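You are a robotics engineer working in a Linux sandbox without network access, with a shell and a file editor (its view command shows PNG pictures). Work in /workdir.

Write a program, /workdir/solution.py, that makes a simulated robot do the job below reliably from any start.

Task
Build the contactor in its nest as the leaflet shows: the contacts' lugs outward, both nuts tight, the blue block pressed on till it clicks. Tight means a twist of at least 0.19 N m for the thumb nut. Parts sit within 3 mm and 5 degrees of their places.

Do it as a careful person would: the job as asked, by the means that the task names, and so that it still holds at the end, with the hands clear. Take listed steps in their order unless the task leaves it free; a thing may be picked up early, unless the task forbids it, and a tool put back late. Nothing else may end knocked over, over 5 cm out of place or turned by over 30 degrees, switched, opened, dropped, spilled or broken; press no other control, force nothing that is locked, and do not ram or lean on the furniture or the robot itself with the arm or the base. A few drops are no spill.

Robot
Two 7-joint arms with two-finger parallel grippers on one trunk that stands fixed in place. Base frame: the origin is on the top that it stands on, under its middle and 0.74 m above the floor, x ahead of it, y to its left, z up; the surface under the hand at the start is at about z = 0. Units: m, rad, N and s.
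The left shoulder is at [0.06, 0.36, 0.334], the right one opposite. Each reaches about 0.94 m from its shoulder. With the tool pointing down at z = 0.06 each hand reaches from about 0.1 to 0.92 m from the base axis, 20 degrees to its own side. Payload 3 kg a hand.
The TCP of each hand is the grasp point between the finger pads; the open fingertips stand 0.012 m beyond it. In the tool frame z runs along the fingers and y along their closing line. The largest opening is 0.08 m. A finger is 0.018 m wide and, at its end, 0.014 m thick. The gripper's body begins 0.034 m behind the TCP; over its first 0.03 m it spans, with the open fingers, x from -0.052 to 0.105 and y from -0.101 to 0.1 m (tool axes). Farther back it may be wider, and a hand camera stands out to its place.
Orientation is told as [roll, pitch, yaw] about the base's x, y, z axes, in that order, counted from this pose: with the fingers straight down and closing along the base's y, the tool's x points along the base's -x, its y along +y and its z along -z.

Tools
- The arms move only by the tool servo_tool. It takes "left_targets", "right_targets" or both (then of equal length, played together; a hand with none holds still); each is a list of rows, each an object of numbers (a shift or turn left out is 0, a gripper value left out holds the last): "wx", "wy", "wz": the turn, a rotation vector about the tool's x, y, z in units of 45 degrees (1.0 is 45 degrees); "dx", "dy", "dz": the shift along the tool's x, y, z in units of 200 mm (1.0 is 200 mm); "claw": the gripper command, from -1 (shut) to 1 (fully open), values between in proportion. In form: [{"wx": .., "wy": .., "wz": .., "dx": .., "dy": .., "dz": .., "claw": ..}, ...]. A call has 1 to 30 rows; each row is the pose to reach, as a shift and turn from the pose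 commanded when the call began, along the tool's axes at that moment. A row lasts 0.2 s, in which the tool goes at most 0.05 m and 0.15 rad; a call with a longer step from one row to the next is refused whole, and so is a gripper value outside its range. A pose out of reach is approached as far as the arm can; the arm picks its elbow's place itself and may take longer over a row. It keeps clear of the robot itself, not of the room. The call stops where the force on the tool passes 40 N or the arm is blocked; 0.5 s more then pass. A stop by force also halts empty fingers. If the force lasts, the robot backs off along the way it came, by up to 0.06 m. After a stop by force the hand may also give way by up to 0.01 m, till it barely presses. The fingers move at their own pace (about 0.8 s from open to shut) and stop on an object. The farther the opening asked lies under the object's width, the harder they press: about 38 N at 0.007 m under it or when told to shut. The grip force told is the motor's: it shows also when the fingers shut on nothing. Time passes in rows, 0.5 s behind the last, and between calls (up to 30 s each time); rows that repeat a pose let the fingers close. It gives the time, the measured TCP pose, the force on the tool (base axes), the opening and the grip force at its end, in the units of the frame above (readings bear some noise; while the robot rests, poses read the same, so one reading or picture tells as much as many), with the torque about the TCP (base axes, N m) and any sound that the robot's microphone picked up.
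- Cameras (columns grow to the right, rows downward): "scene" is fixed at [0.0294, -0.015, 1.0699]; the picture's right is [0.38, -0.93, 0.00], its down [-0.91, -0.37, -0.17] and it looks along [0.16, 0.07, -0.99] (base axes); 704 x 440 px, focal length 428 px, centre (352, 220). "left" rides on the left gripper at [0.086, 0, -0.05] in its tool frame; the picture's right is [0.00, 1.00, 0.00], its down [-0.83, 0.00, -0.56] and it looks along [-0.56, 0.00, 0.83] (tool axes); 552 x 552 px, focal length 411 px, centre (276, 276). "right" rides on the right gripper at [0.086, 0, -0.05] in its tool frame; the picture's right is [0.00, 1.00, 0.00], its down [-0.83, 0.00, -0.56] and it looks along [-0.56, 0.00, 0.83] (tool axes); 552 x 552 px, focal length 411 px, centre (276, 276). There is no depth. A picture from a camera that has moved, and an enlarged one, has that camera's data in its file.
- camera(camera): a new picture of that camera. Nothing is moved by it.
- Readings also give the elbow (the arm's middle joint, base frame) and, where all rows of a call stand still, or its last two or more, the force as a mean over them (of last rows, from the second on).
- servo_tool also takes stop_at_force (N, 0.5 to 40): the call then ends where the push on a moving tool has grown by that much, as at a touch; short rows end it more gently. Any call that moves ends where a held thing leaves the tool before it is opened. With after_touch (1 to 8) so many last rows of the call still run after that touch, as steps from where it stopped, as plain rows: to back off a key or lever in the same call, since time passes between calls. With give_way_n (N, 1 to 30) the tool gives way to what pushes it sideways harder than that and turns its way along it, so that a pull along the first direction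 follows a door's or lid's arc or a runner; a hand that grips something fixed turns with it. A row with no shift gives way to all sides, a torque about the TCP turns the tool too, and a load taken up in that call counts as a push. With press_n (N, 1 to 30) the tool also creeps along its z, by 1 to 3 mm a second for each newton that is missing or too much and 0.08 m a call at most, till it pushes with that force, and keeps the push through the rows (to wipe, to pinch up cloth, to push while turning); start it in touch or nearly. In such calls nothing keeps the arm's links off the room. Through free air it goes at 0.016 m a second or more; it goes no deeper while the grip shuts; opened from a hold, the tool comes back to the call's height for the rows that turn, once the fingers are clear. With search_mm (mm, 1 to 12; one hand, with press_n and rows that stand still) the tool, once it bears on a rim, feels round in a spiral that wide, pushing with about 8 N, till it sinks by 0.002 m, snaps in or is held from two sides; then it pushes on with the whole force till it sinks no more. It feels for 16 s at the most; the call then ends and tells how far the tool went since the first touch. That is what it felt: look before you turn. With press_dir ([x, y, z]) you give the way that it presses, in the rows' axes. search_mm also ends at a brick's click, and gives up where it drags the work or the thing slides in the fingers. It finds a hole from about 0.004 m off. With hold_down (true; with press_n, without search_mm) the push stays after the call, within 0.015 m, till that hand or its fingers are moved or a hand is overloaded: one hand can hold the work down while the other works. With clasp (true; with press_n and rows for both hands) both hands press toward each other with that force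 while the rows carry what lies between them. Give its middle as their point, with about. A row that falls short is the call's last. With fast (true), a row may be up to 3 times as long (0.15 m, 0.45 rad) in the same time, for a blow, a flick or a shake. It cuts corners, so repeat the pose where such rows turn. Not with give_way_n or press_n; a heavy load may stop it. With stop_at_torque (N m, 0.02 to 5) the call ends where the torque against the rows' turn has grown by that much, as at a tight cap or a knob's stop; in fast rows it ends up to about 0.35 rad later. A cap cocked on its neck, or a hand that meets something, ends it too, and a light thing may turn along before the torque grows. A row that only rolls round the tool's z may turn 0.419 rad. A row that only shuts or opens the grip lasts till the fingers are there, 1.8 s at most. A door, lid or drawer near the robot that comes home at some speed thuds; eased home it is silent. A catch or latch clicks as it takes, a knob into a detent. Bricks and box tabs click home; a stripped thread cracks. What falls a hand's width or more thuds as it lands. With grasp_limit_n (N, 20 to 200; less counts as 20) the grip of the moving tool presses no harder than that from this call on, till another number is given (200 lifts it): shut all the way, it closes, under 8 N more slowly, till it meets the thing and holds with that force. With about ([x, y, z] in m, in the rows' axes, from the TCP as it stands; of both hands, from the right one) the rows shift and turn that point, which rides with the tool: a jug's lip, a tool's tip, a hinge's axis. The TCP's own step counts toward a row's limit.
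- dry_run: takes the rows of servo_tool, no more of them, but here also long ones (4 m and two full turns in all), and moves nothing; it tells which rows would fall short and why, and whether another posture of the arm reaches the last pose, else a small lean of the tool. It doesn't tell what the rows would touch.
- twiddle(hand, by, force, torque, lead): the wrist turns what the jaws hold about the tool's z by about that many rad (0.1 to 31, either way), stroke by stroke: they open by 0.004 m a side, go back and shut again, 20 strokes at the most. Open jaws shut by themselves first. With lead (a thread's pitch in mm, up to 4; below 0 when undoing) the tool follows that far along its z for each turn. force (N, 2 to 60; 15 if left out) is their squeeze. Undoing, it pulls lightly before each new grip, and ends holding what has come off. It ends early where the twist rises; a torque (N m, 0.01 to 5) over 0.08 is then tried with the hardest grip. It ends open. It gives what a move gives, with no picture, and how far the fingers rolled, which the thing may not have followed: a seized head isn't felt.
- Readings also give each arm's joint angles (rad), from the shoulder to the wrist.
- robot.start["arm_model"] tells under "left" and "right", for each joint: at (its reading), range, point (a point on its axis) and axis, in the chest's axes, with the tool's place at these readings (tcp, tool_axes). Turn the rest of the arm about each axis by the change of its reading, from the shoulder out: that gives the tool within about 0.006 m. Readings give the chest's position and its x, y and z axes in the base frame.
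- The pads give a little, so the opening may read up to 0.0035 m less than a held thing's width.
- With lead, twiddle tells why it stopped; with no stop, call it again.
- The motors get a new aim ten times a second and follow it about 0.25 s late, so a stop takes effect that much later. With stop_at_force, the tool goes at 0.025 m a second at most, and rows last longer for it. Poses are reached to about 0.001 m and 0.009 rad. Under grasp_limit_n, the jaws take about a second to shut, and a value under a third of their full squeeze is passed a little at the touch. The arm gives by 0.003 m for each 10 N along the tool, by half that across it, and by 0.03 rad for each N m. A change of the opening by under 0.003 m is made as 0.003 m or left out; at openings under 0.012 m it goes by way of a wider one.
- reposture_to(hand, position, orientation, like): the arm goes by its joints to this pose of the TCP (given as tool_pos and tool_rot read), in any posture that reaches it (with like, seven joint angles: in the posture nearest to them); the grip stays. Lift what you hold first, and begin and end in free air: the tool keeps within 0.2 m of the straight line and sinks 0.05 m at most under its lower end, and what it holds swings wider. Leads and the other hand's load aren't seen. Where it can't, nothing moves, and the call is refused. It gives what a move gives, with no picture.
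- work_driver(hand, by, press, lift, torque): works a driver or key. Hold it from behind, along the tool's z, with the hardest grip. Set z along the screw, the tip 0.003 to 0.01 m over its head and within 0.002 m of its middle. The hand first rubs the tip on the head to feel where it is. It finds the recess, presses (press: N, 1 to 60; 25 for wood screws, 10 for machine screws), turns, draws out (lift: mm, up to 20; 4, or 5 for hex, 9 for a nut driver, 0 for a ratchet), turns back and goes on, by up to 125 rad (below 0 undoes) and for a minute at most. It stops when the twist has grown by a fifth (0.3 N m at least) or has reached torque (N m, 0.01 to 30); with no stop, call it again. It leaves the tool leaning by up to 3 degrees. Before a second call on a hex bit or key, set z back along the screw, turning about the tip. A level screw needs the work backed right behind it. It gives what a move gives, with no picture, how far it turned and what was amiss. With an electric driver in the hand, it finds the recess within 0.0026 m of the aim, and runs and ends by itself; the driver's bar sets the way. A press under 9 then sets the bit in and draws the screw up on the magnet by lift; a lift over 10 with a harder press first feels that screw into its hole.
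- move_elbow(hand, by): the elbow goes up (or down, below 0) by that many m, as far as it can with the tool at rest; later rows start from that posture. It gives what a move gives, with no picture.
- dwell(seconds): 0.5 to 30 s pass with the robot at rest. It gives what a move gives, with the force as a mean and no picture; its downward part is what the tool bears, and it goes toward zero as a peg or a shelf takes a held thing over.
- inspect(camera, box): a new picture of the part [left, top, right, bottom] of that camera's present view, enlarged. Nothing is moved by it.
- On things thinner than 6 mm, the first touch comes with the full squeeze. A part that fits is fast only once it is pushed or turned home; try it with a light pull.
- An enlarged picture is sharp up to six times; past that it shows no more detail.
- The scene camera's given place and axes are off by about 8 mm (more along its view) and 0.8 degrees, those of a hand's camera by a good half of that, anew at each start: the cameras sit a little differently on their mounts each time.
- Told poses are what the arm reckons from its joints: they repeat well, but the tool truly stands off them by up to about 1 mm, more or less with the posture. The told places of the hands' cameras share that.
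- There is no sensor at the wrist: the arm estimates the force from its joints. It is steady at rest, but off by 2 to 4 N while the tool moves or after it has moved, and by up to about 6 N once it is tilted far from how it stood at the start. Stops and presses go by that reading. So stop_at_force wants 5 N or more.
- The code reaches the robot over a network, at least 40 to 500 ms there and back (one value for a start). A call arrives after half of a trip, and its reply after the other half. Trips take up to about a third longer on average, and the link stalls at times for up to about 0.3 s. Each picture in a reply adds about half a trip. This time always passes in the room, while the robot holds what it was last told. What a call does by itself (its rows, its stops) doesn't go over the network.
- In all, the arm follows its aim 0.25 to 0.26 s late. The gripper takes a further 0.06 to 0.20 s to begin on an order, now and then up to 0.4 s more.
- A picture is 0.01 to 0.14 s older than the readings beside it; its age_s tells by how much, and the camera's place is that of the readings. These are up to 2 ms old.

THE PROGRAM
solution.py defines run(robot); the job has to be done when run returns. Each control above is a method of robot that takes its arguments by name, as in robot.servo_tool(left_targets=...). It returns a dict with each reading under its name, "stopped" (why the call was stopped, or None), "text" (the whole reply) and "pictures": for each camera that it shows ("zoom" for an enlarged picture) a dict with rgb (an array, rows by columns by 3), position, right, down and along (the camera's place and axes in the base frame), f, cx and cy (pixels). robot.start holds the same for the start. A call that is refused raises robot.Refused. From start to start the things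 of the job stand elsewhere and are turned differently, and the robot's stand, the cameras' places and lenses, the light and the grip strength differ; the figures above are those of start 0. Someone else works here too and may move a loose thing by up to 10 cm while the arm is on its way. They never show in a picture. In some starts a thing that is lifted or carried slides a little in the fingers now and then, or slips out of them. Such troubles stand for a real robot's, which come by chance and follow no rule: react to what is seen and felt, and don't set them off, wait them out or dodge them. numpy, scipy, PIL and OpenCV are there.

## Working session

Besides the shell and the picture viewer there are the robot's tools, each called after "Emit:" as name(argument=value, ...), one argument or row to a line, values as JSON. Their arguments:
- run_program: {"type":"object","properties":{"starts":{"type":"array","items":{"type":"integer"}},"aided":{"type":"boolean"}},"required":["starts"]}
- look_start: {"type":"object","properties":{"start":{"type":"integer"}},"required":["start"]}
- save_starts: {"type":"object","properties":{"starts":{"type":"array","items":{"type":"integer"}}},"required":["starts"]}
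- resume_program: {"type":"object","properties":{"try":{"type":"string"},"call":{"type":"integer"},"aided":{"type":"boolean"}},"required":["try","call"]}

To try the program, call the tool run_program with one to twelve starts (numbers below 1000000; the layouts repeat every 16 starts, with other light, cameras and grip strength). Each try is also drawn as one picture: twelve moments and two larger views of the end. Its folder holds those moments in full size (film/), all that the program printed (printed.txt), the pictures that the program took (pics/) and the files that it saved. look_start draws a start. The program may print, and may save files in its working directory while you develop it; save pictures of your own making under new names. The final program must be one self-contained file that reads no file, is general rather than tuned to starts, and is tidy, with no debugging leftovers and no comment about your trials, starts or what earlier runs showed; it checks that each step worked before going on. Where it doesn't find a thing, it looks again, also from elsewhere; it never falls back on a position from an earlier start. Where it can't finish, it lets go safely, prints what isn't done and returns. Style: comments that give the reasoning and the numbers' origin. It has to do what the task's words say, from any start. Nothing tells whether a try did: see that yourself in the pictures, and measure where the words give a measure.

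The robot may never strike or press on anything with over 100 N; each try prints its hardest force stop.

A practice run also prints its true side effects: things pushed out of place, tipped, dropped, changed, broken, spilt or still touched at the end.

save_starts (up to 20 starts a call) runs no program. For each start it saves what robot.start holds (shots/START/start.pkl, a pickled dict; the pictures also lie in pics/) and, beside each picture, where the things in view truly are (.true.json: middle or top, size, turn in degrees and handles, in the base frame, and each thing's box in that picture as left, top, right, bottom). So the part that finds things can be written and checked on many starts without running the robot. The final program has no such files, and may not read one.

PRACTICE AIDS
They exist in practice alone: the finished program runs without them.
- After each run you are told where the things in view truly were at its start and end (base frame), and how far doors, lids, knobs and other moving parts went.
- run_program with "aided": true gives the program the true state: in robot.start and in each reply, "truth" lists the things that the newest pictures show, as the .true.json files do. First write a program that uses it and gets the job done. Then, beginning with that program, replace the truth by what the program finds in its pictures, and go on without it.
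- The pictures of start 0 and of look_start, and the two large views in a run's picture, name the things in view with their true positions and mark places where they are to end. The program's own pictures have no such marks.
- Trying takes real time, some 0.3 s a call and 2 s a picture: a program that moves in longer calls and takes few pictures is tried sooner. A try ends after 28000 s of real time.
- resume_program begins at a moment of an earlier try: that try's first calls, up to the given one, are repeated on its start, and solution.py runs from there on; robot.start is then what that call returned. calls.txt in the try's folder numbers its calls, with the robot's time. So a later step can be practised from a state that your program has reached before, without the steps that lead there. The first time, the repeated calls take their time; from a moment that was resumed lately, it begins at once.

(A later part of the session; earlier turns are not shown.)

```bash
cd /workdir && diff -r /tmp/src_046 src | head -400
```

```text
diff -r /tmp/src_046/10_geometry.py src/10_geometry.py
43a44,55
> def attempt(action, *arguments):
>     """Says whether an action went through.  A setback is reported; a dead end is passed on."""
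>     try:
>         action(*arguments)
>     except DeadEnd:
>         raise
>     except SETBACKS as trouble:
>         print("Setback:", trouble)
>         return False
>     return True
> 
> 
diff -r /tmp/src_046/25_shapes.py src/25_shapes.py
12,15c12,15
< # Typical colours, as log(red / green) and log(blue / green).
< TINTS = {"stand": (0.02, -0.03), "coil": (0.1, -0.2), "spring": (-0.05, -0.03), "carrier": (1.0, -0.05),
<          "rail": (0.02, -0.03), "contact": (0.5, -0.35), "bridge": (0.55, -0.35), "chute": (0.05, -0.12),
<          "nut": (0.25, -0.85), "block": (-0.3, 0.35)}
---
> # Typical colours once grey is balanced out, as log(red / green) and log(blue / green).
> TINTS = {"stand": (0, 0), "coil": (0.09, -0.17), "spring": (-0.06, 0), "carrier": (1.0, -0.02), "rail": (0, 0),
>          "contact": (0.5, -0.32), "bridge": (0.54, -0.32), "chute": (0.04, -0.09), "nut": (0.24, -0.82),
>          "block": (-0.31, 0.38), "mat": (-0.28, -0.01)}
diff -r /tmp/src_046/30_vision.py src/30_vision.py
43c43
<     def __init__(self, picture, mount=np.eye(4)):
---
>     def __init__(self, picture, mount=np.eye(4), gains=1.0):
47c47
<         self.rgb, self.f = picture["rgb"], picture["f"]
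---
>         self.rgb, self.gains, self.f = picture["rgb"], gains, picture["f"]
50c50
<         self.fingers = []
---
>         self.fingers, self.accounted = [], None
56c56
<         rgb = cv2.GaussianBlur(self.rgb.astype(np.float32), (0, 0), 1) + 6
---
>         rgb = cv2.GaussianBlur(np.float32(self.rgb * self.gains), (0, 0), 1) + 6
69,70c69,70
<         green = (self.tint[..., 0] < -0.12) & (abs(self.tint[..., 1] + 0.05) < 0.2)
<         mat = np.median(self.tint[green], 0) if green.any() else np.array([-0.25, -0.05])
---
>         green = (self.tint[..., 0] < -0.12) & (abs(self.tint[..., 1]) < 0.2)
>         mat = np.median(self.tint[green], 0) if green.any() else np.array(TINTS["mat"])
diff -r /tmp/src_046/40_finding.py src/40_finding.py
32a33,38
> def white_balance(view):
>     """The gains for red, green and blue that undo a camera's colour cast: the fingers are plain grey."""
>     grey = view.rgb[cv2.erode(silhouette(view, view.fingers), disc(15)) > 0].mean(0)
>     return grey[1] / grey
> 
> 
168,169c174,175
<     """Dims the edges in a view's grain that the known things account for."""
<     lines = np.zeros(view.solid.shape, np.uint8)
---
>     """Marks the edges in a view that the known things account for, and dims them in its grain."""
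>     view.accounted = lines = np.zeros(view.solid.shape, np.uint8)
176a183,188
> def newly_borne_out(view, thing, known):
>     """As borne_out, but edges that are accounted for count half: those of the assembly suit many a false pose."""
>     columns, rows = np.round(view.edges(thing, view.visible(thing, known))[1]).astype(int).T
>     return borne_out(view, thing, known) * (1 - 0.5 * view.accounted[rows, columns])
> 
> 
229c241
<     marks = np.concatenate([borne_out(view, thing, known) for view in views])
---
>     marks = np.concatenate([newly_borne_out(view, thing, known) for view in views])
diff -r /tmp/src_046/50_arm.py src/50_arm.py
13a14,15
> # From this height an arm may go by its joints: the hand then sinks up to 0.05 m, and the leaflet is 0.27 m high.
> ALOFT = 0.4
51a54,55
>         self.gains = 1.0
>         self.gains = white_balance(self.view(robot.start["pictures"][hand]))
176,178c180,181
<         # On such a way the hand may sink 0.05 m, and the leaflet is 0.27 m high.
<         if self.aim[2, 3] < 0.39:
<             self.rise(0.4 - self.aim[2, 3])
---
>         if self.aim[2, 3] < ALOFT - 0.01:
>             self.rise(ALOFT - self.aim[2, 3])
184c187
<         view = View(picture, self.mount)
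---
>         view = View(picture, self.mount, self.gains)
diff -r /tmp/src_046/60_room.py src/60_room.py
51a52,55
>     def clears(self, T, load):
>         """Whether a held part, given as points in the hand's frame, keeps off the things."""
>         return self.gap(carry(T, load), 4) > 0
> 
diff -r /tmp/src_046/80_bench.py src/80_bench.py
89c89,103
<     def park(self, arm):
---
>     def ways_up(self, arm, load):
>         """Ways up that keep off the things: the straight one, then with the hand first righted, turned or shifted."""
>         relief, place, starts = self.relief(), pose(arm.aim[:3, 3]), []
>         yield [raised(arm.aim, ALOFT - arm.aim[2, 3])]
>         for move, axes in itertools.product(lattice((0, 60, -60), (0, 60, -60), 10, 0, 0, (0, 35, -35)),
>                                             (turn(z=yaw_of(arm.aim)), arm.aim[:3, :3])):
>             start = place @ move @ pose(axes=axes)
>             if all(relief.tightness(arm, T, arm.opening) is not None and (load is None or relief.clears(T, load))
>                    for T in between(arm.aim, start, 4 * MM, 0.03)):
>                 starts.append(start)
>                 yield [start, raised(start, ALOFT - start[2, 3])]
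>         yield from ([start, raised(start, 0.04)] for start in starts)       # part of the way is better than none
> 
>     def park(self, arm, load=None):
>         """Takes an arm home.  If the robot itself bars the usual way, the hand is worked upward, try by try."""
91c105,110
<             self.go(arm, arm.home)
---
>             attempt(self.go, arm, arm.home, None, load)
>             for _ in range(6):
>                 way = arm.aim[2, 3] < ALOFT - 0.01 and first(filter(arm.can, self.ways_up(arm, load)))
>                 if not way:
>                     break
>                 attempt(arm.move, way)
168c187,188
<             if part.propped() or not view.inside(view.project(part.corners())).all():
---
>             scale = MM * view.scale(part.T[:3, 3])      # under a pixel to the millimetre, a part is not judged
>             if part.propped() or scale < 1 or not view.inside(view.project(part.corners())).all():
175c195
<                 if MM * view.scale(part.T[:3, 3]) > 1.2:        # a coarser picture would not better its pose
---
>                 if scale > 1.2:     # a coarser picture would not better its pose
234c254
<             if sureness > 0.5:
---
>             if sureness > 0.45:
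diff -r /tmp/src_046/90_job.py src/90_job.py
151,162d150
< def attempt(action, *arguments):
<     """Says whether an action went through.  A setback is reported; a dead end is passed on."""
<     try:
<         action(*arguments)
<     except DeadEnd:
<         raise
<     except SETBACKS as trouble:
<         print("Setback:", trouble)
<         return False
<     return True
< 
< 
254a243,245
>     def load(self):
>         return cargo(self.plan.part.kind, self.inside) if self.gripping() else None
> 
269c260
<         if not self.travel(plan.arm, offer(plan), load=cargo(plan.part.kind, self.inside)):
---
>         if not self.travel(plan.arm, offer(plan), load=self.load()):
497c488
<             way = relief.route(arm, arm.aim, offer(plan), cargo(kind, self.inside))
---
>             way = relief.route(arm, arm.aim, offer(plan), self.load())
499a491
>         self.park(arm, self.load())     # from its plain posture, the arm may do better at the next try
508c500,501
<         arm.rise(max(0.0, (0.17 if self.at_frame(arm.aim[:3, 3]) else 0.07) - arm.aim[2, 3]), 0.01)
---
>         if not attempt(arm.rise, max(0.0, (0.17 if self.at_frame(arm.aim[:3, 3]) else 0.07) - arm.aim[2, 3]), 0.01):
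>             self.park(arm, self.load())
512c505
<         plan, arm = self.plan, self.plan.arm
---
>         plan, arm, place = self.plan, self.plan.arm, self.plan.arm.aim[:3, 3]
522c515
<             self.find_again(plan.part.kind, arm.aim[:3, 3])
---
>             self.find_again(plan.part.kind, place)
528c521,522
<             if abs(arm.read("joint angles")[2]) > 1.3:      # the elbow has drifted aside
---
>             swing, _, roll, *_ = np.abs(arm.read("joint angles"))
>             if swing > 2 or roll > 1.3:     # the elbow has drifted aside
530c524
<         if not any(part.kind == step.kind for part in self.loose):
---
>         if not any(part.kind == step.kind for part in self.loose) and not self.search([step.kind], STATIONS):
```

Emit:
run_program(
  starts=[121,112,113,114,115,116,118,119,120],
)

```text
start 121: the program ran to its end; ended at 1297 s after 708 calls; force stops 0; side effects: none; picture: runs/052_start121/film.png
truly, at the start (base frame, m): magnet coil middle [0.457, -0.114, 0.014], turned -99.0 degrees; return spring middle [0.362, -0.184, 0.007], turned 97.0 degrees; contact carrier middle [0.259, 0.202, 0.02], turned -38.0 degrees; contact bridge middle [0.34, 0.059, 0.006], turned -120.0 degrees; contact bridge middle [0.305, -0.23, 0.006], turned -115.0 degrees; contact bridge middle [0.211, -0.243, 0.006], turned 21.0 degrees; terminal rail middle [0.138, 0.201, 0.011], turned 87.0 degrees; fixed contact middle [0.127, -0.032, 0.01], turned 90.0 degrees; fixed contact middle [0.172, 0.051, 0.01], turned 178.0 degrees; fixed contact middle [0.189, -0.439, 0.01], turned 163.0 degrees; terminal rail middle [0.335, 0.329, 0.011], turned 19.0 degrees; fixed contact middle [0.356, -0.297, 0.01], turned -168.0 degrees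; fixed contact middle [0.173, -0.113, 0.01], turned 16.0 degrees; fixed contact middle [0.416, 0.0, 0.01], turned -81.0 degrees; arc chute middle [0.421, 0.185, 0.02], turned -13.0 degrees; thumb nut middle [0.13, -0.144, 0.007], turned 175.0 degrees
truly, at the end (base frame, m): magnet coil middle [0.3, -0.05, 0.026], turned 180.0 degrees; return spring middle [0.3, -0.05, 0.047], turned 67.0 degrees; contact carrier middle [0.3, -0.049, 0.074], turned -90.0 degrees; contact bridge middle [0.3, -0.079, 0.089], turned -90.0 degrees; contact bridge middle [0.3, -0.019, 0.089], turned -90.0 degrees; contact bridge middle [0.3, -0.049, 0.089], turned 89.0 degrees; terminal rail middle [0.27, -0.049, 0.077], turned 90.0 degrees; fixed contact middle [0.331, -0.02, 0.085], turned 89.0 degrees; fixed contact middle [0.331, -0.05, 0.085], turned 89.0 degrees; fixed contact middle [0.331, -0.08, 0.085], turned 90.0 degrees; terminal rail middle [0.33, -0.05, 0.077], turned 89.0 degrees; fixed contact middle [0.269, -0.079, 0.086], turned -91.0 degrees; fixed contact middle [0.269, -0.02, 0.086], turned -91.0 degrees; fixed contact middle [0.269, -0.049, 0.086], turned -90.0 degrees; arc chute middle [0.299, -0.05, 0.095], turned -90.0 degrees; thumb nut middle [0.3, 0.008, 0.115], turned 127.0 degrees
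The contactor is built.

start 112: the program ran to its end; ended at 1386 s after 828 calls; force stops 0; side effects: none; picture: runs/052_start112/film.png
truly, at the start (base frame, m): magnet coil middle [0.3, 0.317, 0.014], turned -12.0 degrees; return spring middle [0.442, 0.133, 0.007], turned -48.0 degrees; contact carrier middle [0.239, 0.444, 0.02], turned 132.0 degrees; contact bridge middle [0.369, -0.08, 0.006], turned 96.0 degrees; contact bridge middle [0.366, -0.15, 0.006], turned -35.0 degrees; contact bridge middle [0.251, -0.18, 0.006], turned 157.0 degrees; terminal rail middle [0.078, 0.163, 0.011], turned 91.0 degrees; fixed contact middle [0.12, 0.059, 0.01], turned 20.0 degrees; fixed contact middle [0.181, -0.248, 0.01], turned 59.0 degrees; fixed contact middle [0.154, -0.035, 0.01], turned -130.0 degrees; terminal rail middle [0.382, 0.448, 0.011], turned 160.0 degrees; fixed contact middle [0.396, 0.031, 0.01], turned 64.0 degrees; fixed contact middle [0.301, 0.011, 0.01], turned 18.0 degrees; fixed contact middle [0.335, -0.288, 0.01], turned 68.0 degrees; arc chute middle [0.412, 0.276, 0.02], turned 110.0 degrees; thumb nut middle [0.097, -0.078, 0.007], turned -80.0 degrees
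truly, at the end (base frame, m): contact bridge middle [0.3, 0.15, 0.089], turned 91.0 degrees; contact bridge middle [0.3, 0.121, 0.089], turned -90.0 degrees; contact bridge middle [0.3, 0.18, 0.089], turned 90.0 degrees; terminal rail middle [0.27, 0.151, 0.077], turned 90.0 degrees; fixed contact middle [0.27, 0.121, 0.086], turned -89.0 degrees; fixed contact middle [0.27, 0.181, 0.086], turned -89.0 degrees; fixed contact middle [0.27, 0.151, 0.086], turned -90.0 degrees; terminal rail middle [0.33, 0.151, 0.077], turned 90.0 degrees; fixed contact middle [0.332, 0.121, 0.085], turned 89.0 degrees; fixed contact middle [0.332, 0.151, 0.085], turned 89.0 degrees; fixed contact middle [0.332, 0.181, 0.085], turned 90.0 degrees; arc chute middle [0.3, 0.15, 0.095], turned 90.0 degrees; thumb nut middle [0.3, 0.208, 0.115], turned -149.0 degrees; thumb nut middle [0.3, 0.092, 0.115], turned 94.0 degrees; auxiliary block middle [0.301, 0.15, 0.121], turned -90.0 degrees
Setback: the bridge stops 13 mm over its seat
Setback: the right arm stopped on its way: stopped in row 4 (right hand): the held thing left the tool; the commanded pose is now the measured one
The contactor is built.

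start 113: the program ran to its end; ended at 1653 s after 719 calls; force stops 0; side effects: none; picture: runs/052_start113/film.png
truly, at the start (base frame, m): magnet coil middle [0.228, 0.242, 0.014], turned 78.0 degrees; return spring middle [0.124, -0.029, 0.007], turned 38.0 degrees; contact carrier middle [0.309, 0.139, 0.02], turned -171.0 degrees; contact bridge middle [0.14, 0.133, 0.006], turned 23.0 degrees; contact bridge middle [0.398, -0.153, 0.006], turned 138.0 degrees; contact bridge middle [0.195, -0.06, 0.006], turned 13.0 degrees; terminal rail middle [0.271, 0.403, 0.011], turned 5.0 degrees; fixed contact middle [0.464, -0.279, 0.01], turned -138.0 degrees; fixed contact middle [0.288, -0.133, 0.01], turned 110.0 degrees; fixed contact middle [0.084, -0.107, 0.01], turned -88.0 degrees; terminal rail middle [0.529, 0.276, 0.011], turned 15.0 degrees; fixed contact middle [0.327, -0.224, 0.01], turned -117.0 degrees; fixed contact middle [0.424, -0.094, 0.01], turned -18.0 degrees; fixed contact middle [0.208, -0.404, 0.01], turned -109.0 degrees; arc chute middle [0.417, 0.14, 0.02], turned 75.0 degrees; thumb nut middle [0.253, -0.196, 0.007], turned -112.0 degrees
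truly, at the end (base frame, m): contact bridge middle [0.3, -0.031, 0.089], turned -90.0 degrees; terminal rail middle [0.33, -0.001, 0.077], turned 90.0 degrees; fixed contact middle [0.27, 0.029, 0.085], turned -90.0 degrees; fixed contact middle [0.331, 0.029, 0.086], turned 89.0 degrees; fixed contact middle [0.331, -0.001, 0.086], turned 89.0 degrees; terminal rail middle [0.27, -0.001, 0.077], turned -90.0 degrees; fixed contact middle [0.331, -0.031, 0.086], turned 91.0 degrees; fixed contact middle [0.269, -0.03, 0.085], turned -90.0 degrees; fixed contact middle [0.269, -0.001, 0.085], turned -90.0 degrees; arc chute middle [0.3, -0.001, 0.095], turned 90.0 degrees; thumb nut middle [0.3, -0.058, 0.115], turned -178.0 degrees; thumb nut middle [0.3, 0.058, 0.115], turned 107.0 degrees; auxiliary block middle [0.3, -0.001, 0.121], turned 90.0 degrees
Setback: the spot for the contact is not bare
The contactor is built.

start 114: the program ran to its end; ended at 1327 s after 626 calls; force stops 0; side effects: none; picture: runs/052_start114/film.png
truly, at the start (base frame, m): magnet coil middle [0.417, 0.327, 0.014], turned -18.0 degrees; return spring middle [0.394, 0.081, 0.007], turned -88.0 degrees; contact carrier middle [0.108, 0.214, 0.02], turned 100.0 degrees; contact bridge middle [0.448, -0.237, 0.006], turned 48.0 degrees; contact bridge middle [0.343, -0.218, 0.006], turned 97.0 degrees; contact bridge middle [0.188, -0.266, 0.006], turned 83.0 degrees; terminal rail middle [0.227, 0.334, 0.011], turned 110.0 degrees; fixed contact middle [0.178, 0.109, 0.01], turned -171.0 degrees; fixed contact middle [0.136, 0.015, 0.01], turned -167.0 degrees; fixed contact middle [0.407, -0.122, 0.01], turned -145.0 degrees; terminal rail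 middle [0.251, 0.204, 0.011], turned 166.0 degrees; fixed contact middle [0.255, -0.377, 0.01], turned 102.0 degrees; fixed contact middle [0.184, -0.207, 0.01], turned -129.0 degrees; fixed contact middle [0.405, -0.068, 0.01], turned 75.0 degrees; arc chute middle [0.39, 0.199, 0.02], turned 60.0 degrees; thumb nut middle [0.523, -0.242, 0.007], turned -80.0 degrees
truly, at the end (base frame, m): contact carrier middle [0.301, 0.05, 0.074], turned 90.0 degrees; contact bridge middle [0.301, 0.051, 0.089], turned 90.0 degrees; contact bridge middle [0.301, 0.021, 0.089], turned 90.0 degrees; contact bridge middle [0.301, 0.08, 0.089], turned 90.0 degrees; terminal rail middle [0.33, 0.051, 0.077], turned 90.0 degrees; fixed contact middle [0.269, 0.081, 0.085], turned -90.0 degrees; fixed contact middle [0.269, 0.051, 0.085], turned -90.0 degrees; fixed contact middle [0.331, 0.081, 0.086], turned 89.0 degrees; terminal rail middle [0.27, 0.051, 0.077], turned -90.0 degrees; fixed contact middle [0.331, 0.051, 0.086], turned 90.0 degrees; fixed contact middle [0.27, 0.021, 0.085], turned -90.0 degrees; fixed contact middle [0.33, 0.021, 0.086], turned 90.0 degrees; arc chute middle [0.3, 0.051, 0.095], turned 90.0 degrees; thumb nut middle [0.3, 0.108, 0.115], turned -157.0 degrees; thumb nut middle [0.3, -0.008, 0.115], turned 165.0 degrees; auxiliary block middle [0.3, 0.051, 0.121], turned -90.0 degrees
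The contactor is built.

start 115: the program ran to its end; ended at 1339 s after 752 calls; force stops 0; side effects: none; picture: runs/052_start115/film.png
truly, at the start (base frame, m): magnet coil middle [0.516, 0.261, 0.014], turned 5.0 degrees; return spring middle [0.321, 0.117, 0.007], turned -125.0 degrees; contact carrier middle [0.121, -0.027, 0.02], turned 84.0 degrees; contact bridge middle [0.217, -0.407, 0.006], turned -79.0 degrees; contact bridge middle [0.273, -0.227, 0.006], turned 174.0 degrees; contact bridge middle [0.209, -0.256, 0.006], turned -62.0 degrees; terminal rail middle [0.288, 0.267, 0.011], turned -107.0 degrees; fixed contact middle [0.406, -0.108, 0.01], turned -145.0 degrees; fixed contact middle [0.319, -0.189, 0.01], turned 154.0 degrees; fixed contact middle [0.269, -0.351, 0.01], turned 67.0 degrees; terminal rail middle [0.418, 0.19, 0.011], turned -72.0 degrees; fixed contact middle [0.369, -0.369, 0.01], turned 33.0 degrees; fixed contact middle [0.399, -0.26, 0.01], turned -88.0 degrees; fixed contact middle [0.372, -0.196, 0.01], turned 178.0 degrees; arc chute middle [0.119, 0.132, 0.02], turned -180.0 degrees; thumb nut middle [0.426, -0.447, 0.007], turned 121.0 degrees
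truly, at the end (base frame, m): contact bridge middle [0.3, -0.05, 0.089], turned -90.0 degrees; terminal rail middle [0.33, -0.05, 0.077], turned -90.0 degrees; fixed contact middle [0.27, -0.081, 0.085], turned -90.0 degrees; fixed contact middle [0.332, -0.02, 0.086], turned 89.0 degrees; fixed contact middle [0.332, -0.08, 0.086], turned 91.0 degrees; terminal rail middle [0.27, -0.05, 0.077], turned -90.0 degrees; fixed contact middle [0.332, -0.05, 0.086], turned 90.0 degrees; fixed contact middle [0.27, -0.051, 0.085], turned -89.0 degrees; fixed contact middle [0.269, -0.021, 0.085], turned -89.0 degrees; arc chute middle [0.301, -0.05, 0.095], turned 90.0 degrees; thumb nut middle [0.3, 0.008, 0.115], turned 57.0 degrees; thumb nut middle [0.3, -0.108, 0.115], turned 109.0 degrees; auxiliary block middle [0.301, -0.05, 0.121], turned 91.0 degrees
Setback: the left arm stopped on its way: stopped in row 4 (left hand): the held thing left the tool; the commanded pose is now the measured one
Setback: the left arm stopped on its way: stopped in row 9 (left hand): the held thing left the tool; the commanded pose is now the measured one
The contactor is built.

start 116: the program ran to its end; ended at 1407 s after 747 calls; force stops 0; side effects: none; picture: runs/052_start116/film.png
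truly, at the start (base frame, m): magnet coil middle [0.458, 0.103, 0.014], turned -66.0 degrees; return spring middle [0.426, 0.015, 0.007], turned -73.0 degrees; contact carrier middle [0.26, 0.304, 0.02], turned -75.0 degrees; contact bridge middle [0.224, -0.189, 0.006], turned 115.0 degrees; contact bridge middle [0.246, -0.261, 0.006], turned 107.0 degrees; contact bridge middle [0.404, -0.061, 0.006], turned -109.0 degrees; terminal rail middle [0.055, 0.173, 0.011], turned -83.0 degrees; fixed contact middle [0.191, -0.314, 0.01], turned -128.0 degrees; fixed contact middle [0.474, -0.121, 0.01], turned -88.0 degrees; fixed contact middle [0.31, -0.106, 0.01], turned 130.0 degrees; terminal rail middle [0.216, 0.421, 0.011], turned -31.0 degrees; fixed contact middle [0.145, -0.084, 0.01], turned -143.0 degrees; fixed contact middle [0.132, 0.039, 0.01], turned 147.0 degrees; fixed contact middle [0.472, -0.057, 0.01], turned 45.0 degrees; arc chute middle [0.391, 0.371, 0.02], turned -156.0 degrees; thumb nut middle [0.086, -0.197, 0.007], turned -88.0 degrees
truly, at the end (base frame, m): terminal rail middle [0.331, 0.1, 0.077], turned -90.0 degrees; fixed contact middle [0.27, 0.1, 0.085], turned -90.0 degrees; fixed contact middle [0.27, 0.13, 0.085], turned -89.0 degrees; fixed contact middle [0.331, 0.07, 0.086], turned 89.0 degrees; terminal rail middle [0.271, 0.1, 0.077], turned -90.0 degrees; fixed contact middle [0.27, 0.071, 0.085], turned -91.0 degrees; fixed contact middle [0.332, 0.099, 0.086], turned 89.0 degrees; fixed contact middle [0.331, 0.129, 0.086], turned 89.0 degrees; arc chute middle [0.3, 0.101, 0.095], turned -90.0 degrees; thumb nut middle [0.3, 0.158, 0.115], turned -136.0 degrees; thumb nut middle [0.3, 0.042, 0.115], turned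 160.0 degrees; auxiliary block middle [0.3, 0.101, 0.121], turned -90.0 degrees
Setback: the right arm fell short of its aim
The contactor is built.

start 118: the program ran to its end; ended at 1402 s after 740 calls; force stops 0; side effects: none; picture: runs/052_start118/film.png
truly, at the start (base frame, m): magnet coil middle [0.027, 0.215, 0.014], turned -93.0 degrees; return spring middle [0.446, 0.031, 0.007], turned -146.0 degrees; contact carrier middle [0.186, 0.1, 0.02], turned 85.0 degrees; contact bridge middle [0.47, -0.196, 0.006], turned 12.0 degrees; contact bridge middle [0.456, -0.063, 0.006], turned -68.0 degrees; contact bridge middle [0.238, -0.321, 0.006], turned 19.0 degrees; terminal rail middle [0.422, 0.122, 0.011], turned 8.0 degrees; fixed contact middle [0.352, -0.267, 0.01], turned -164.0 degrees; fixed contact middle [0.206, 0.003, 0.01], turned 58.0 degrees; fixed contact middle [0.211, -0.141, 0.01], turned -133.0 degrees; terminal rail middle [0.43, 0.352, 0.011], turned -93.0 degrees; fixed contact middle [0.304, -0.343, 0.01], turned 4.0 degrees; fixed contact middle [0.414, -0.32, 0.01], turned -173.0 degrees; fixed contact middle [0.151, -0.071, 0.01], turned 151.0 degrees; arc chute middle [0.404, 0.211, 0.02], turned -161.0 degrees; thumb nut middle [0.471, -0.343, 0.007], turned 4.0 degrees
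truly, at the end (base frame, m): contact carrier middle [0.3, 0.0, 0.074], turned 90.0 degrees; contact bridge middle [0.301, 0.031, 0.089], turned -91.0 degrees; contact bridge middle [0.301, -0.029, 0.089], turned -90.0 degrees; contact bridge middle [0.301, 0.001, 0.089], turned 90.0 degrees; terminal rail middle [0.27, 0.0, 0.077], turned 90.0 degrees; fixed contact middle [0.27, 0.0, 0.086], turned -91.0 degrees; fixed contact middle [0.332, 0.029, 0.085], turned 89.0 degrees; fixed contact middle [0.269, -0.03, 0.086], turned -91.0 degrees; terminal rail middle [0.33, -0.001, 0.077], turned -90.0 degrees; fixed contact middle [0.331, -0.001, 0.085], turned 90.0 degrees; fixed contact middle [0.27, 0.03, 0.086], turned -90.0 degrees; fixed contact middle [0.331, -0.031, 0.085], turned 90.0 degrees; arc chute middle [0.301, -0.001, 0.095], turned -90.0 degrees; thumb nut middle [0.3, 0.058, 0.115], turned -40.0 degrees; thumb nut middle [0.3, -0.058, 0.115], turned -84.0 degrees; auxiliary block middle [0.301, -0.001, 0.121], turned 89.0 degrees
The contactor is built.

start 119: the program ran to its end; ended at 1458 s after 710 calls; force stops 0; side effects: none; picture: runs/052_start119/film.png
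truly, at the start (base frame, m): magnet coil middle [0.29, 0.213, 0.014], turned 29.0 degrees; return spring middle [0.144, 0.272, 0.007], turned 133.0 degrees; contact carrier middle [0.138, 0.17, 0.02], turned 20.0 degrees; contact bridge middle [0.191, -0.173, 0.006], turned 18.0 degrees; contact bridge middle [0.459, -0.131, 0.006], turned -51.0 degrees; contact bridge middle [0.444, 0.089, 0.006], turned 93.0 degrees; terminal rail middle [0.262, 0.373, 0.011], turned -90.0 degrees; fixed contact middle [0.201, -0.01, 0.01], turned -168.0 degrees; fixed contact middle [0.507, -0.352, 0.01], turned -89.0 degrees; fixed contact middle [0.445, 0.017, 0.01], turned -165.0 degrees; terminal rail middle [0.416, 0.394, 0.011], turned -160.0 degrees; fixed contact middle [0.387, -0.165, 0.01], turned 0.0 degrees; fixed contact middle [0.384, 0.069, 0.01], turned 1.0 degrees; fixed contact middle [0.15, 0.097, 0.01], turned 130.0 degrees; arc chute middle [0.439, 0.185, 0.02], turned -78.0 degrees; thumb nut middle [0.213, -0.102, 0.007], turned -96.0 degrees
truly, at the end (base frame, m): contact carrier middle [0.301, 0.05, 0.074], turned 90.0 degrees; contact bridge middle [0.301, 0.02, 0.089], turned 92.0 degrees; contact bridge middle [0.3, 0.05, 0.089], turned -90.0 degrees; contact bridge middle [0.301, 0.08, 0.089], turned 88.0 degrees; terminal rail middle [0.271, 0.05, 0.077], turned -90.0 degrees; fixed contact middle [0.27, 0.079, 0.086], turned -90.0 degrees; fixed contact middle [0.27, 0.049, 0.086], turned -90.0 degrees; fixed contact middle [0.331, 0.02, 0.085], turned 90.0 degrees; terminal rail middle [0.33, 0.05, 0.077], turned -90.0 degrees; fixed contact middle [0.332, 0.05, 0.085], turned 90.0 degrees; fixed contact middle [0.269, 0.02, 0.086],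 turned -91.0 degrees; fixed contact middle [0.332, 0.08, 0.085], turned 89.0 degrees; arc chute middle [0.301, 0.05, 0.095], turned -90.0 degrees; thumb nut middle [0.3, 0.108, 0.115], turned -146.0 degrees; thumb nut middle [0.3, -0.008, 0.115], turned 3.0 degrees; auxiliary block middle [0.301, 0.05, 0.121], turned 90.0 degrees
Setback: no clear way to the block
The contactor is built.

start 120: the program ran to its end; ended at 1239 s after 703 calls; force stops 0; side effects: none; picture: runs/052_start120/film.png
truly, at the start (base frame, m): magnet coil middle [0.24, 0.226, 0.014], turned 10.0 degrees; return spring middle [0.206, -0.013, 0.007], turned -52.0 degrees; contact carrier middle [0.181, 0.353, 0.02], turned 121.0 degrees; contact bridge middle [0.147, -0.234, 0.006], turned 26.0 degrees; contact bridge middle [0.074, -0.091, 0.006], turned -77.0 degrees; contact bridge middle [0.442, 0.017, 0.006], turned 85.0 degrees; terminal rail middle [0.382, 0.329, 0.011], turned 171.0 degrees; fixed contact middle [0.438, 0.1, 0.01], turned -179.0 degrees; fixed contact middle [0.198, -0.098, 0.01], turned -150.0 degrees; fixed contact middle [0.194, 0.149, 0.01], turned 19.0 degrees; terminal rail middle [0.442, 0.454, 0.011], turned 69.0 degrees; fixed contact middle [0.418, -0.105, 0.01], turned 13.0 degrees; fixed contact middle [0.493, -0.179, 0.01], turned -48.0 degrees; fixed contact middle [0.31, -0.126, 0.01], turned 110.0 degrees; arc chute middle [0.403, 0.228, 0.02], turned 156.0 degrees; thumb nut middle [0.385, -0.358, 0.007], turned -79.0 degrees
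truly, at the end (base frame, m): terminal rail middle [0.27, 0.05, 0.077], turned 90.0 degrees; fixed contact middle [0.269, 0.08, 0.086], turned -90.0 degrees; fixed contact middle [0.331, 0.021, 0.085], turned 90.0 degrees; fixed contact middle [0.27, 0.05, 0.086], turned -90.0 degrees; terminal rail middle [0.33, 0.051, 0.077], turned 90.0 degrees; fixed contact middle [0.269, 0.02, 0.086], turned -91.0 degrees; fixed contact middle [0.331, 0.051, 0.085], turned 89.0 degrees; fixed contact middle [0.331, 0.08, 0.085], turned 89.0 degrees; arc chute middle [0.3, 0.051, 0.095], turned 90.0 degrees; thumb nut middle [0.3, 0.108, 0.115], turned -132.0 degrees; thumb nut middle [0.3, -0.008, 0.115], turned -165.0 degrees; auxiliary block middle [0.3, 0.051, 0.121], turned 90.0 degrees
The contactor is built.
```

View /workdir/runs/052_start121/film.png

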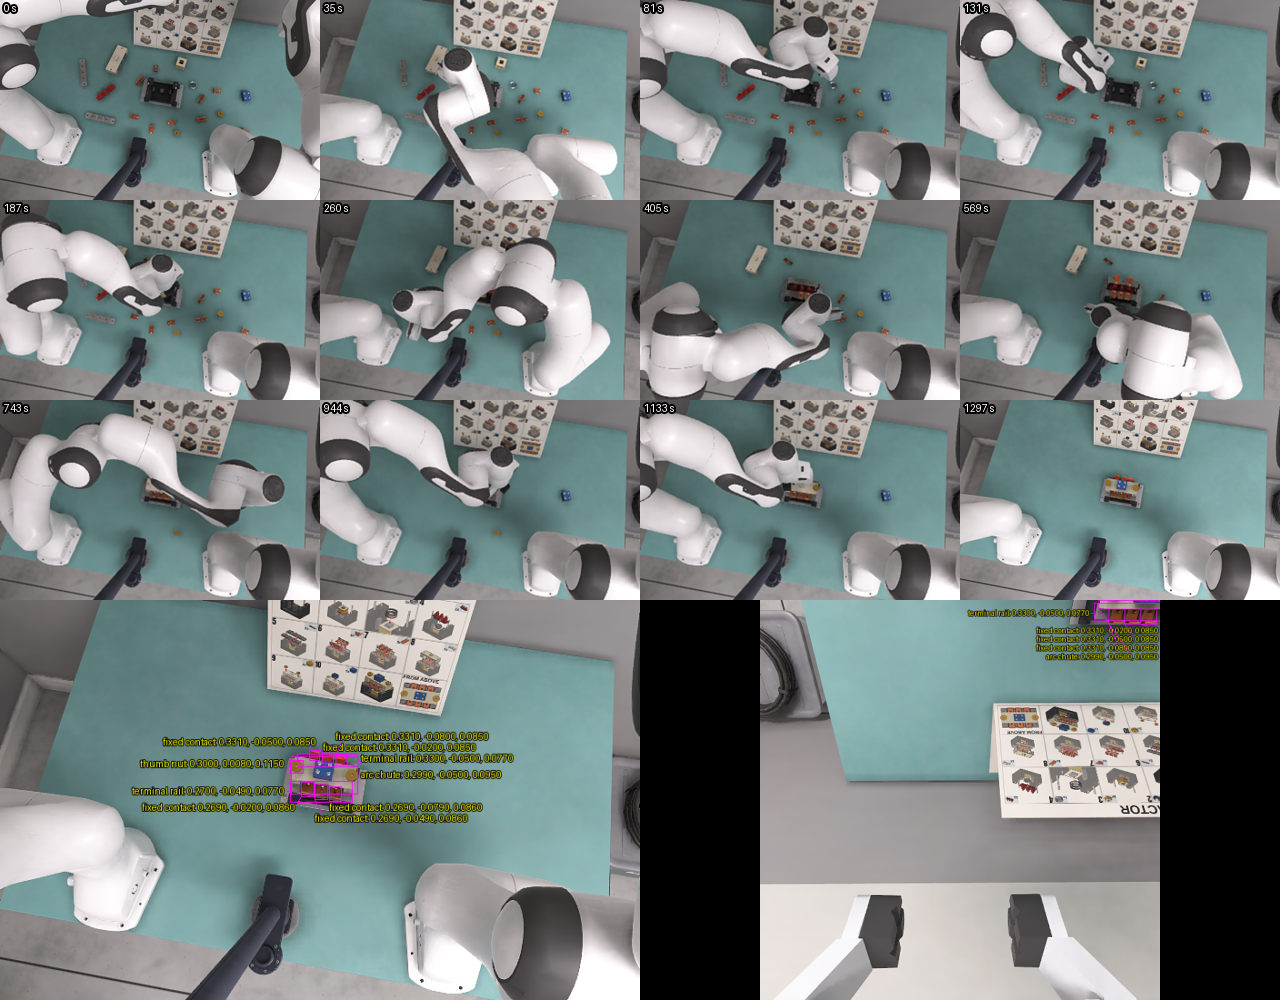

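```bash
cd /workdir && ls runs/052_start121 runs/052_start121/film && cat runs/052_start113/printed.txt && tail -5 runs/052_start113/calls.txt
```

```text
runs/052_start121:
calls.txt
film
film.png
pics
printed.txt
solution.py

runs/052_start121/film:
00_0s.png
01_35s.png
02_81s.png
03_131s.png
04_187s.png
05_260s.png
06_405s.png
07_569s.png
08_743s.png
09_944s.png
10_1133s.png
11_1297s.png
Setback: the spot for the contact is not bare
The contactor is built.
715 1640.9 s dry_run
716 1647.9 s servo_tool
717 1649.0 s servo_tool
718 1651.0 s servo_tool
719 1652.6 s reposture_to
```

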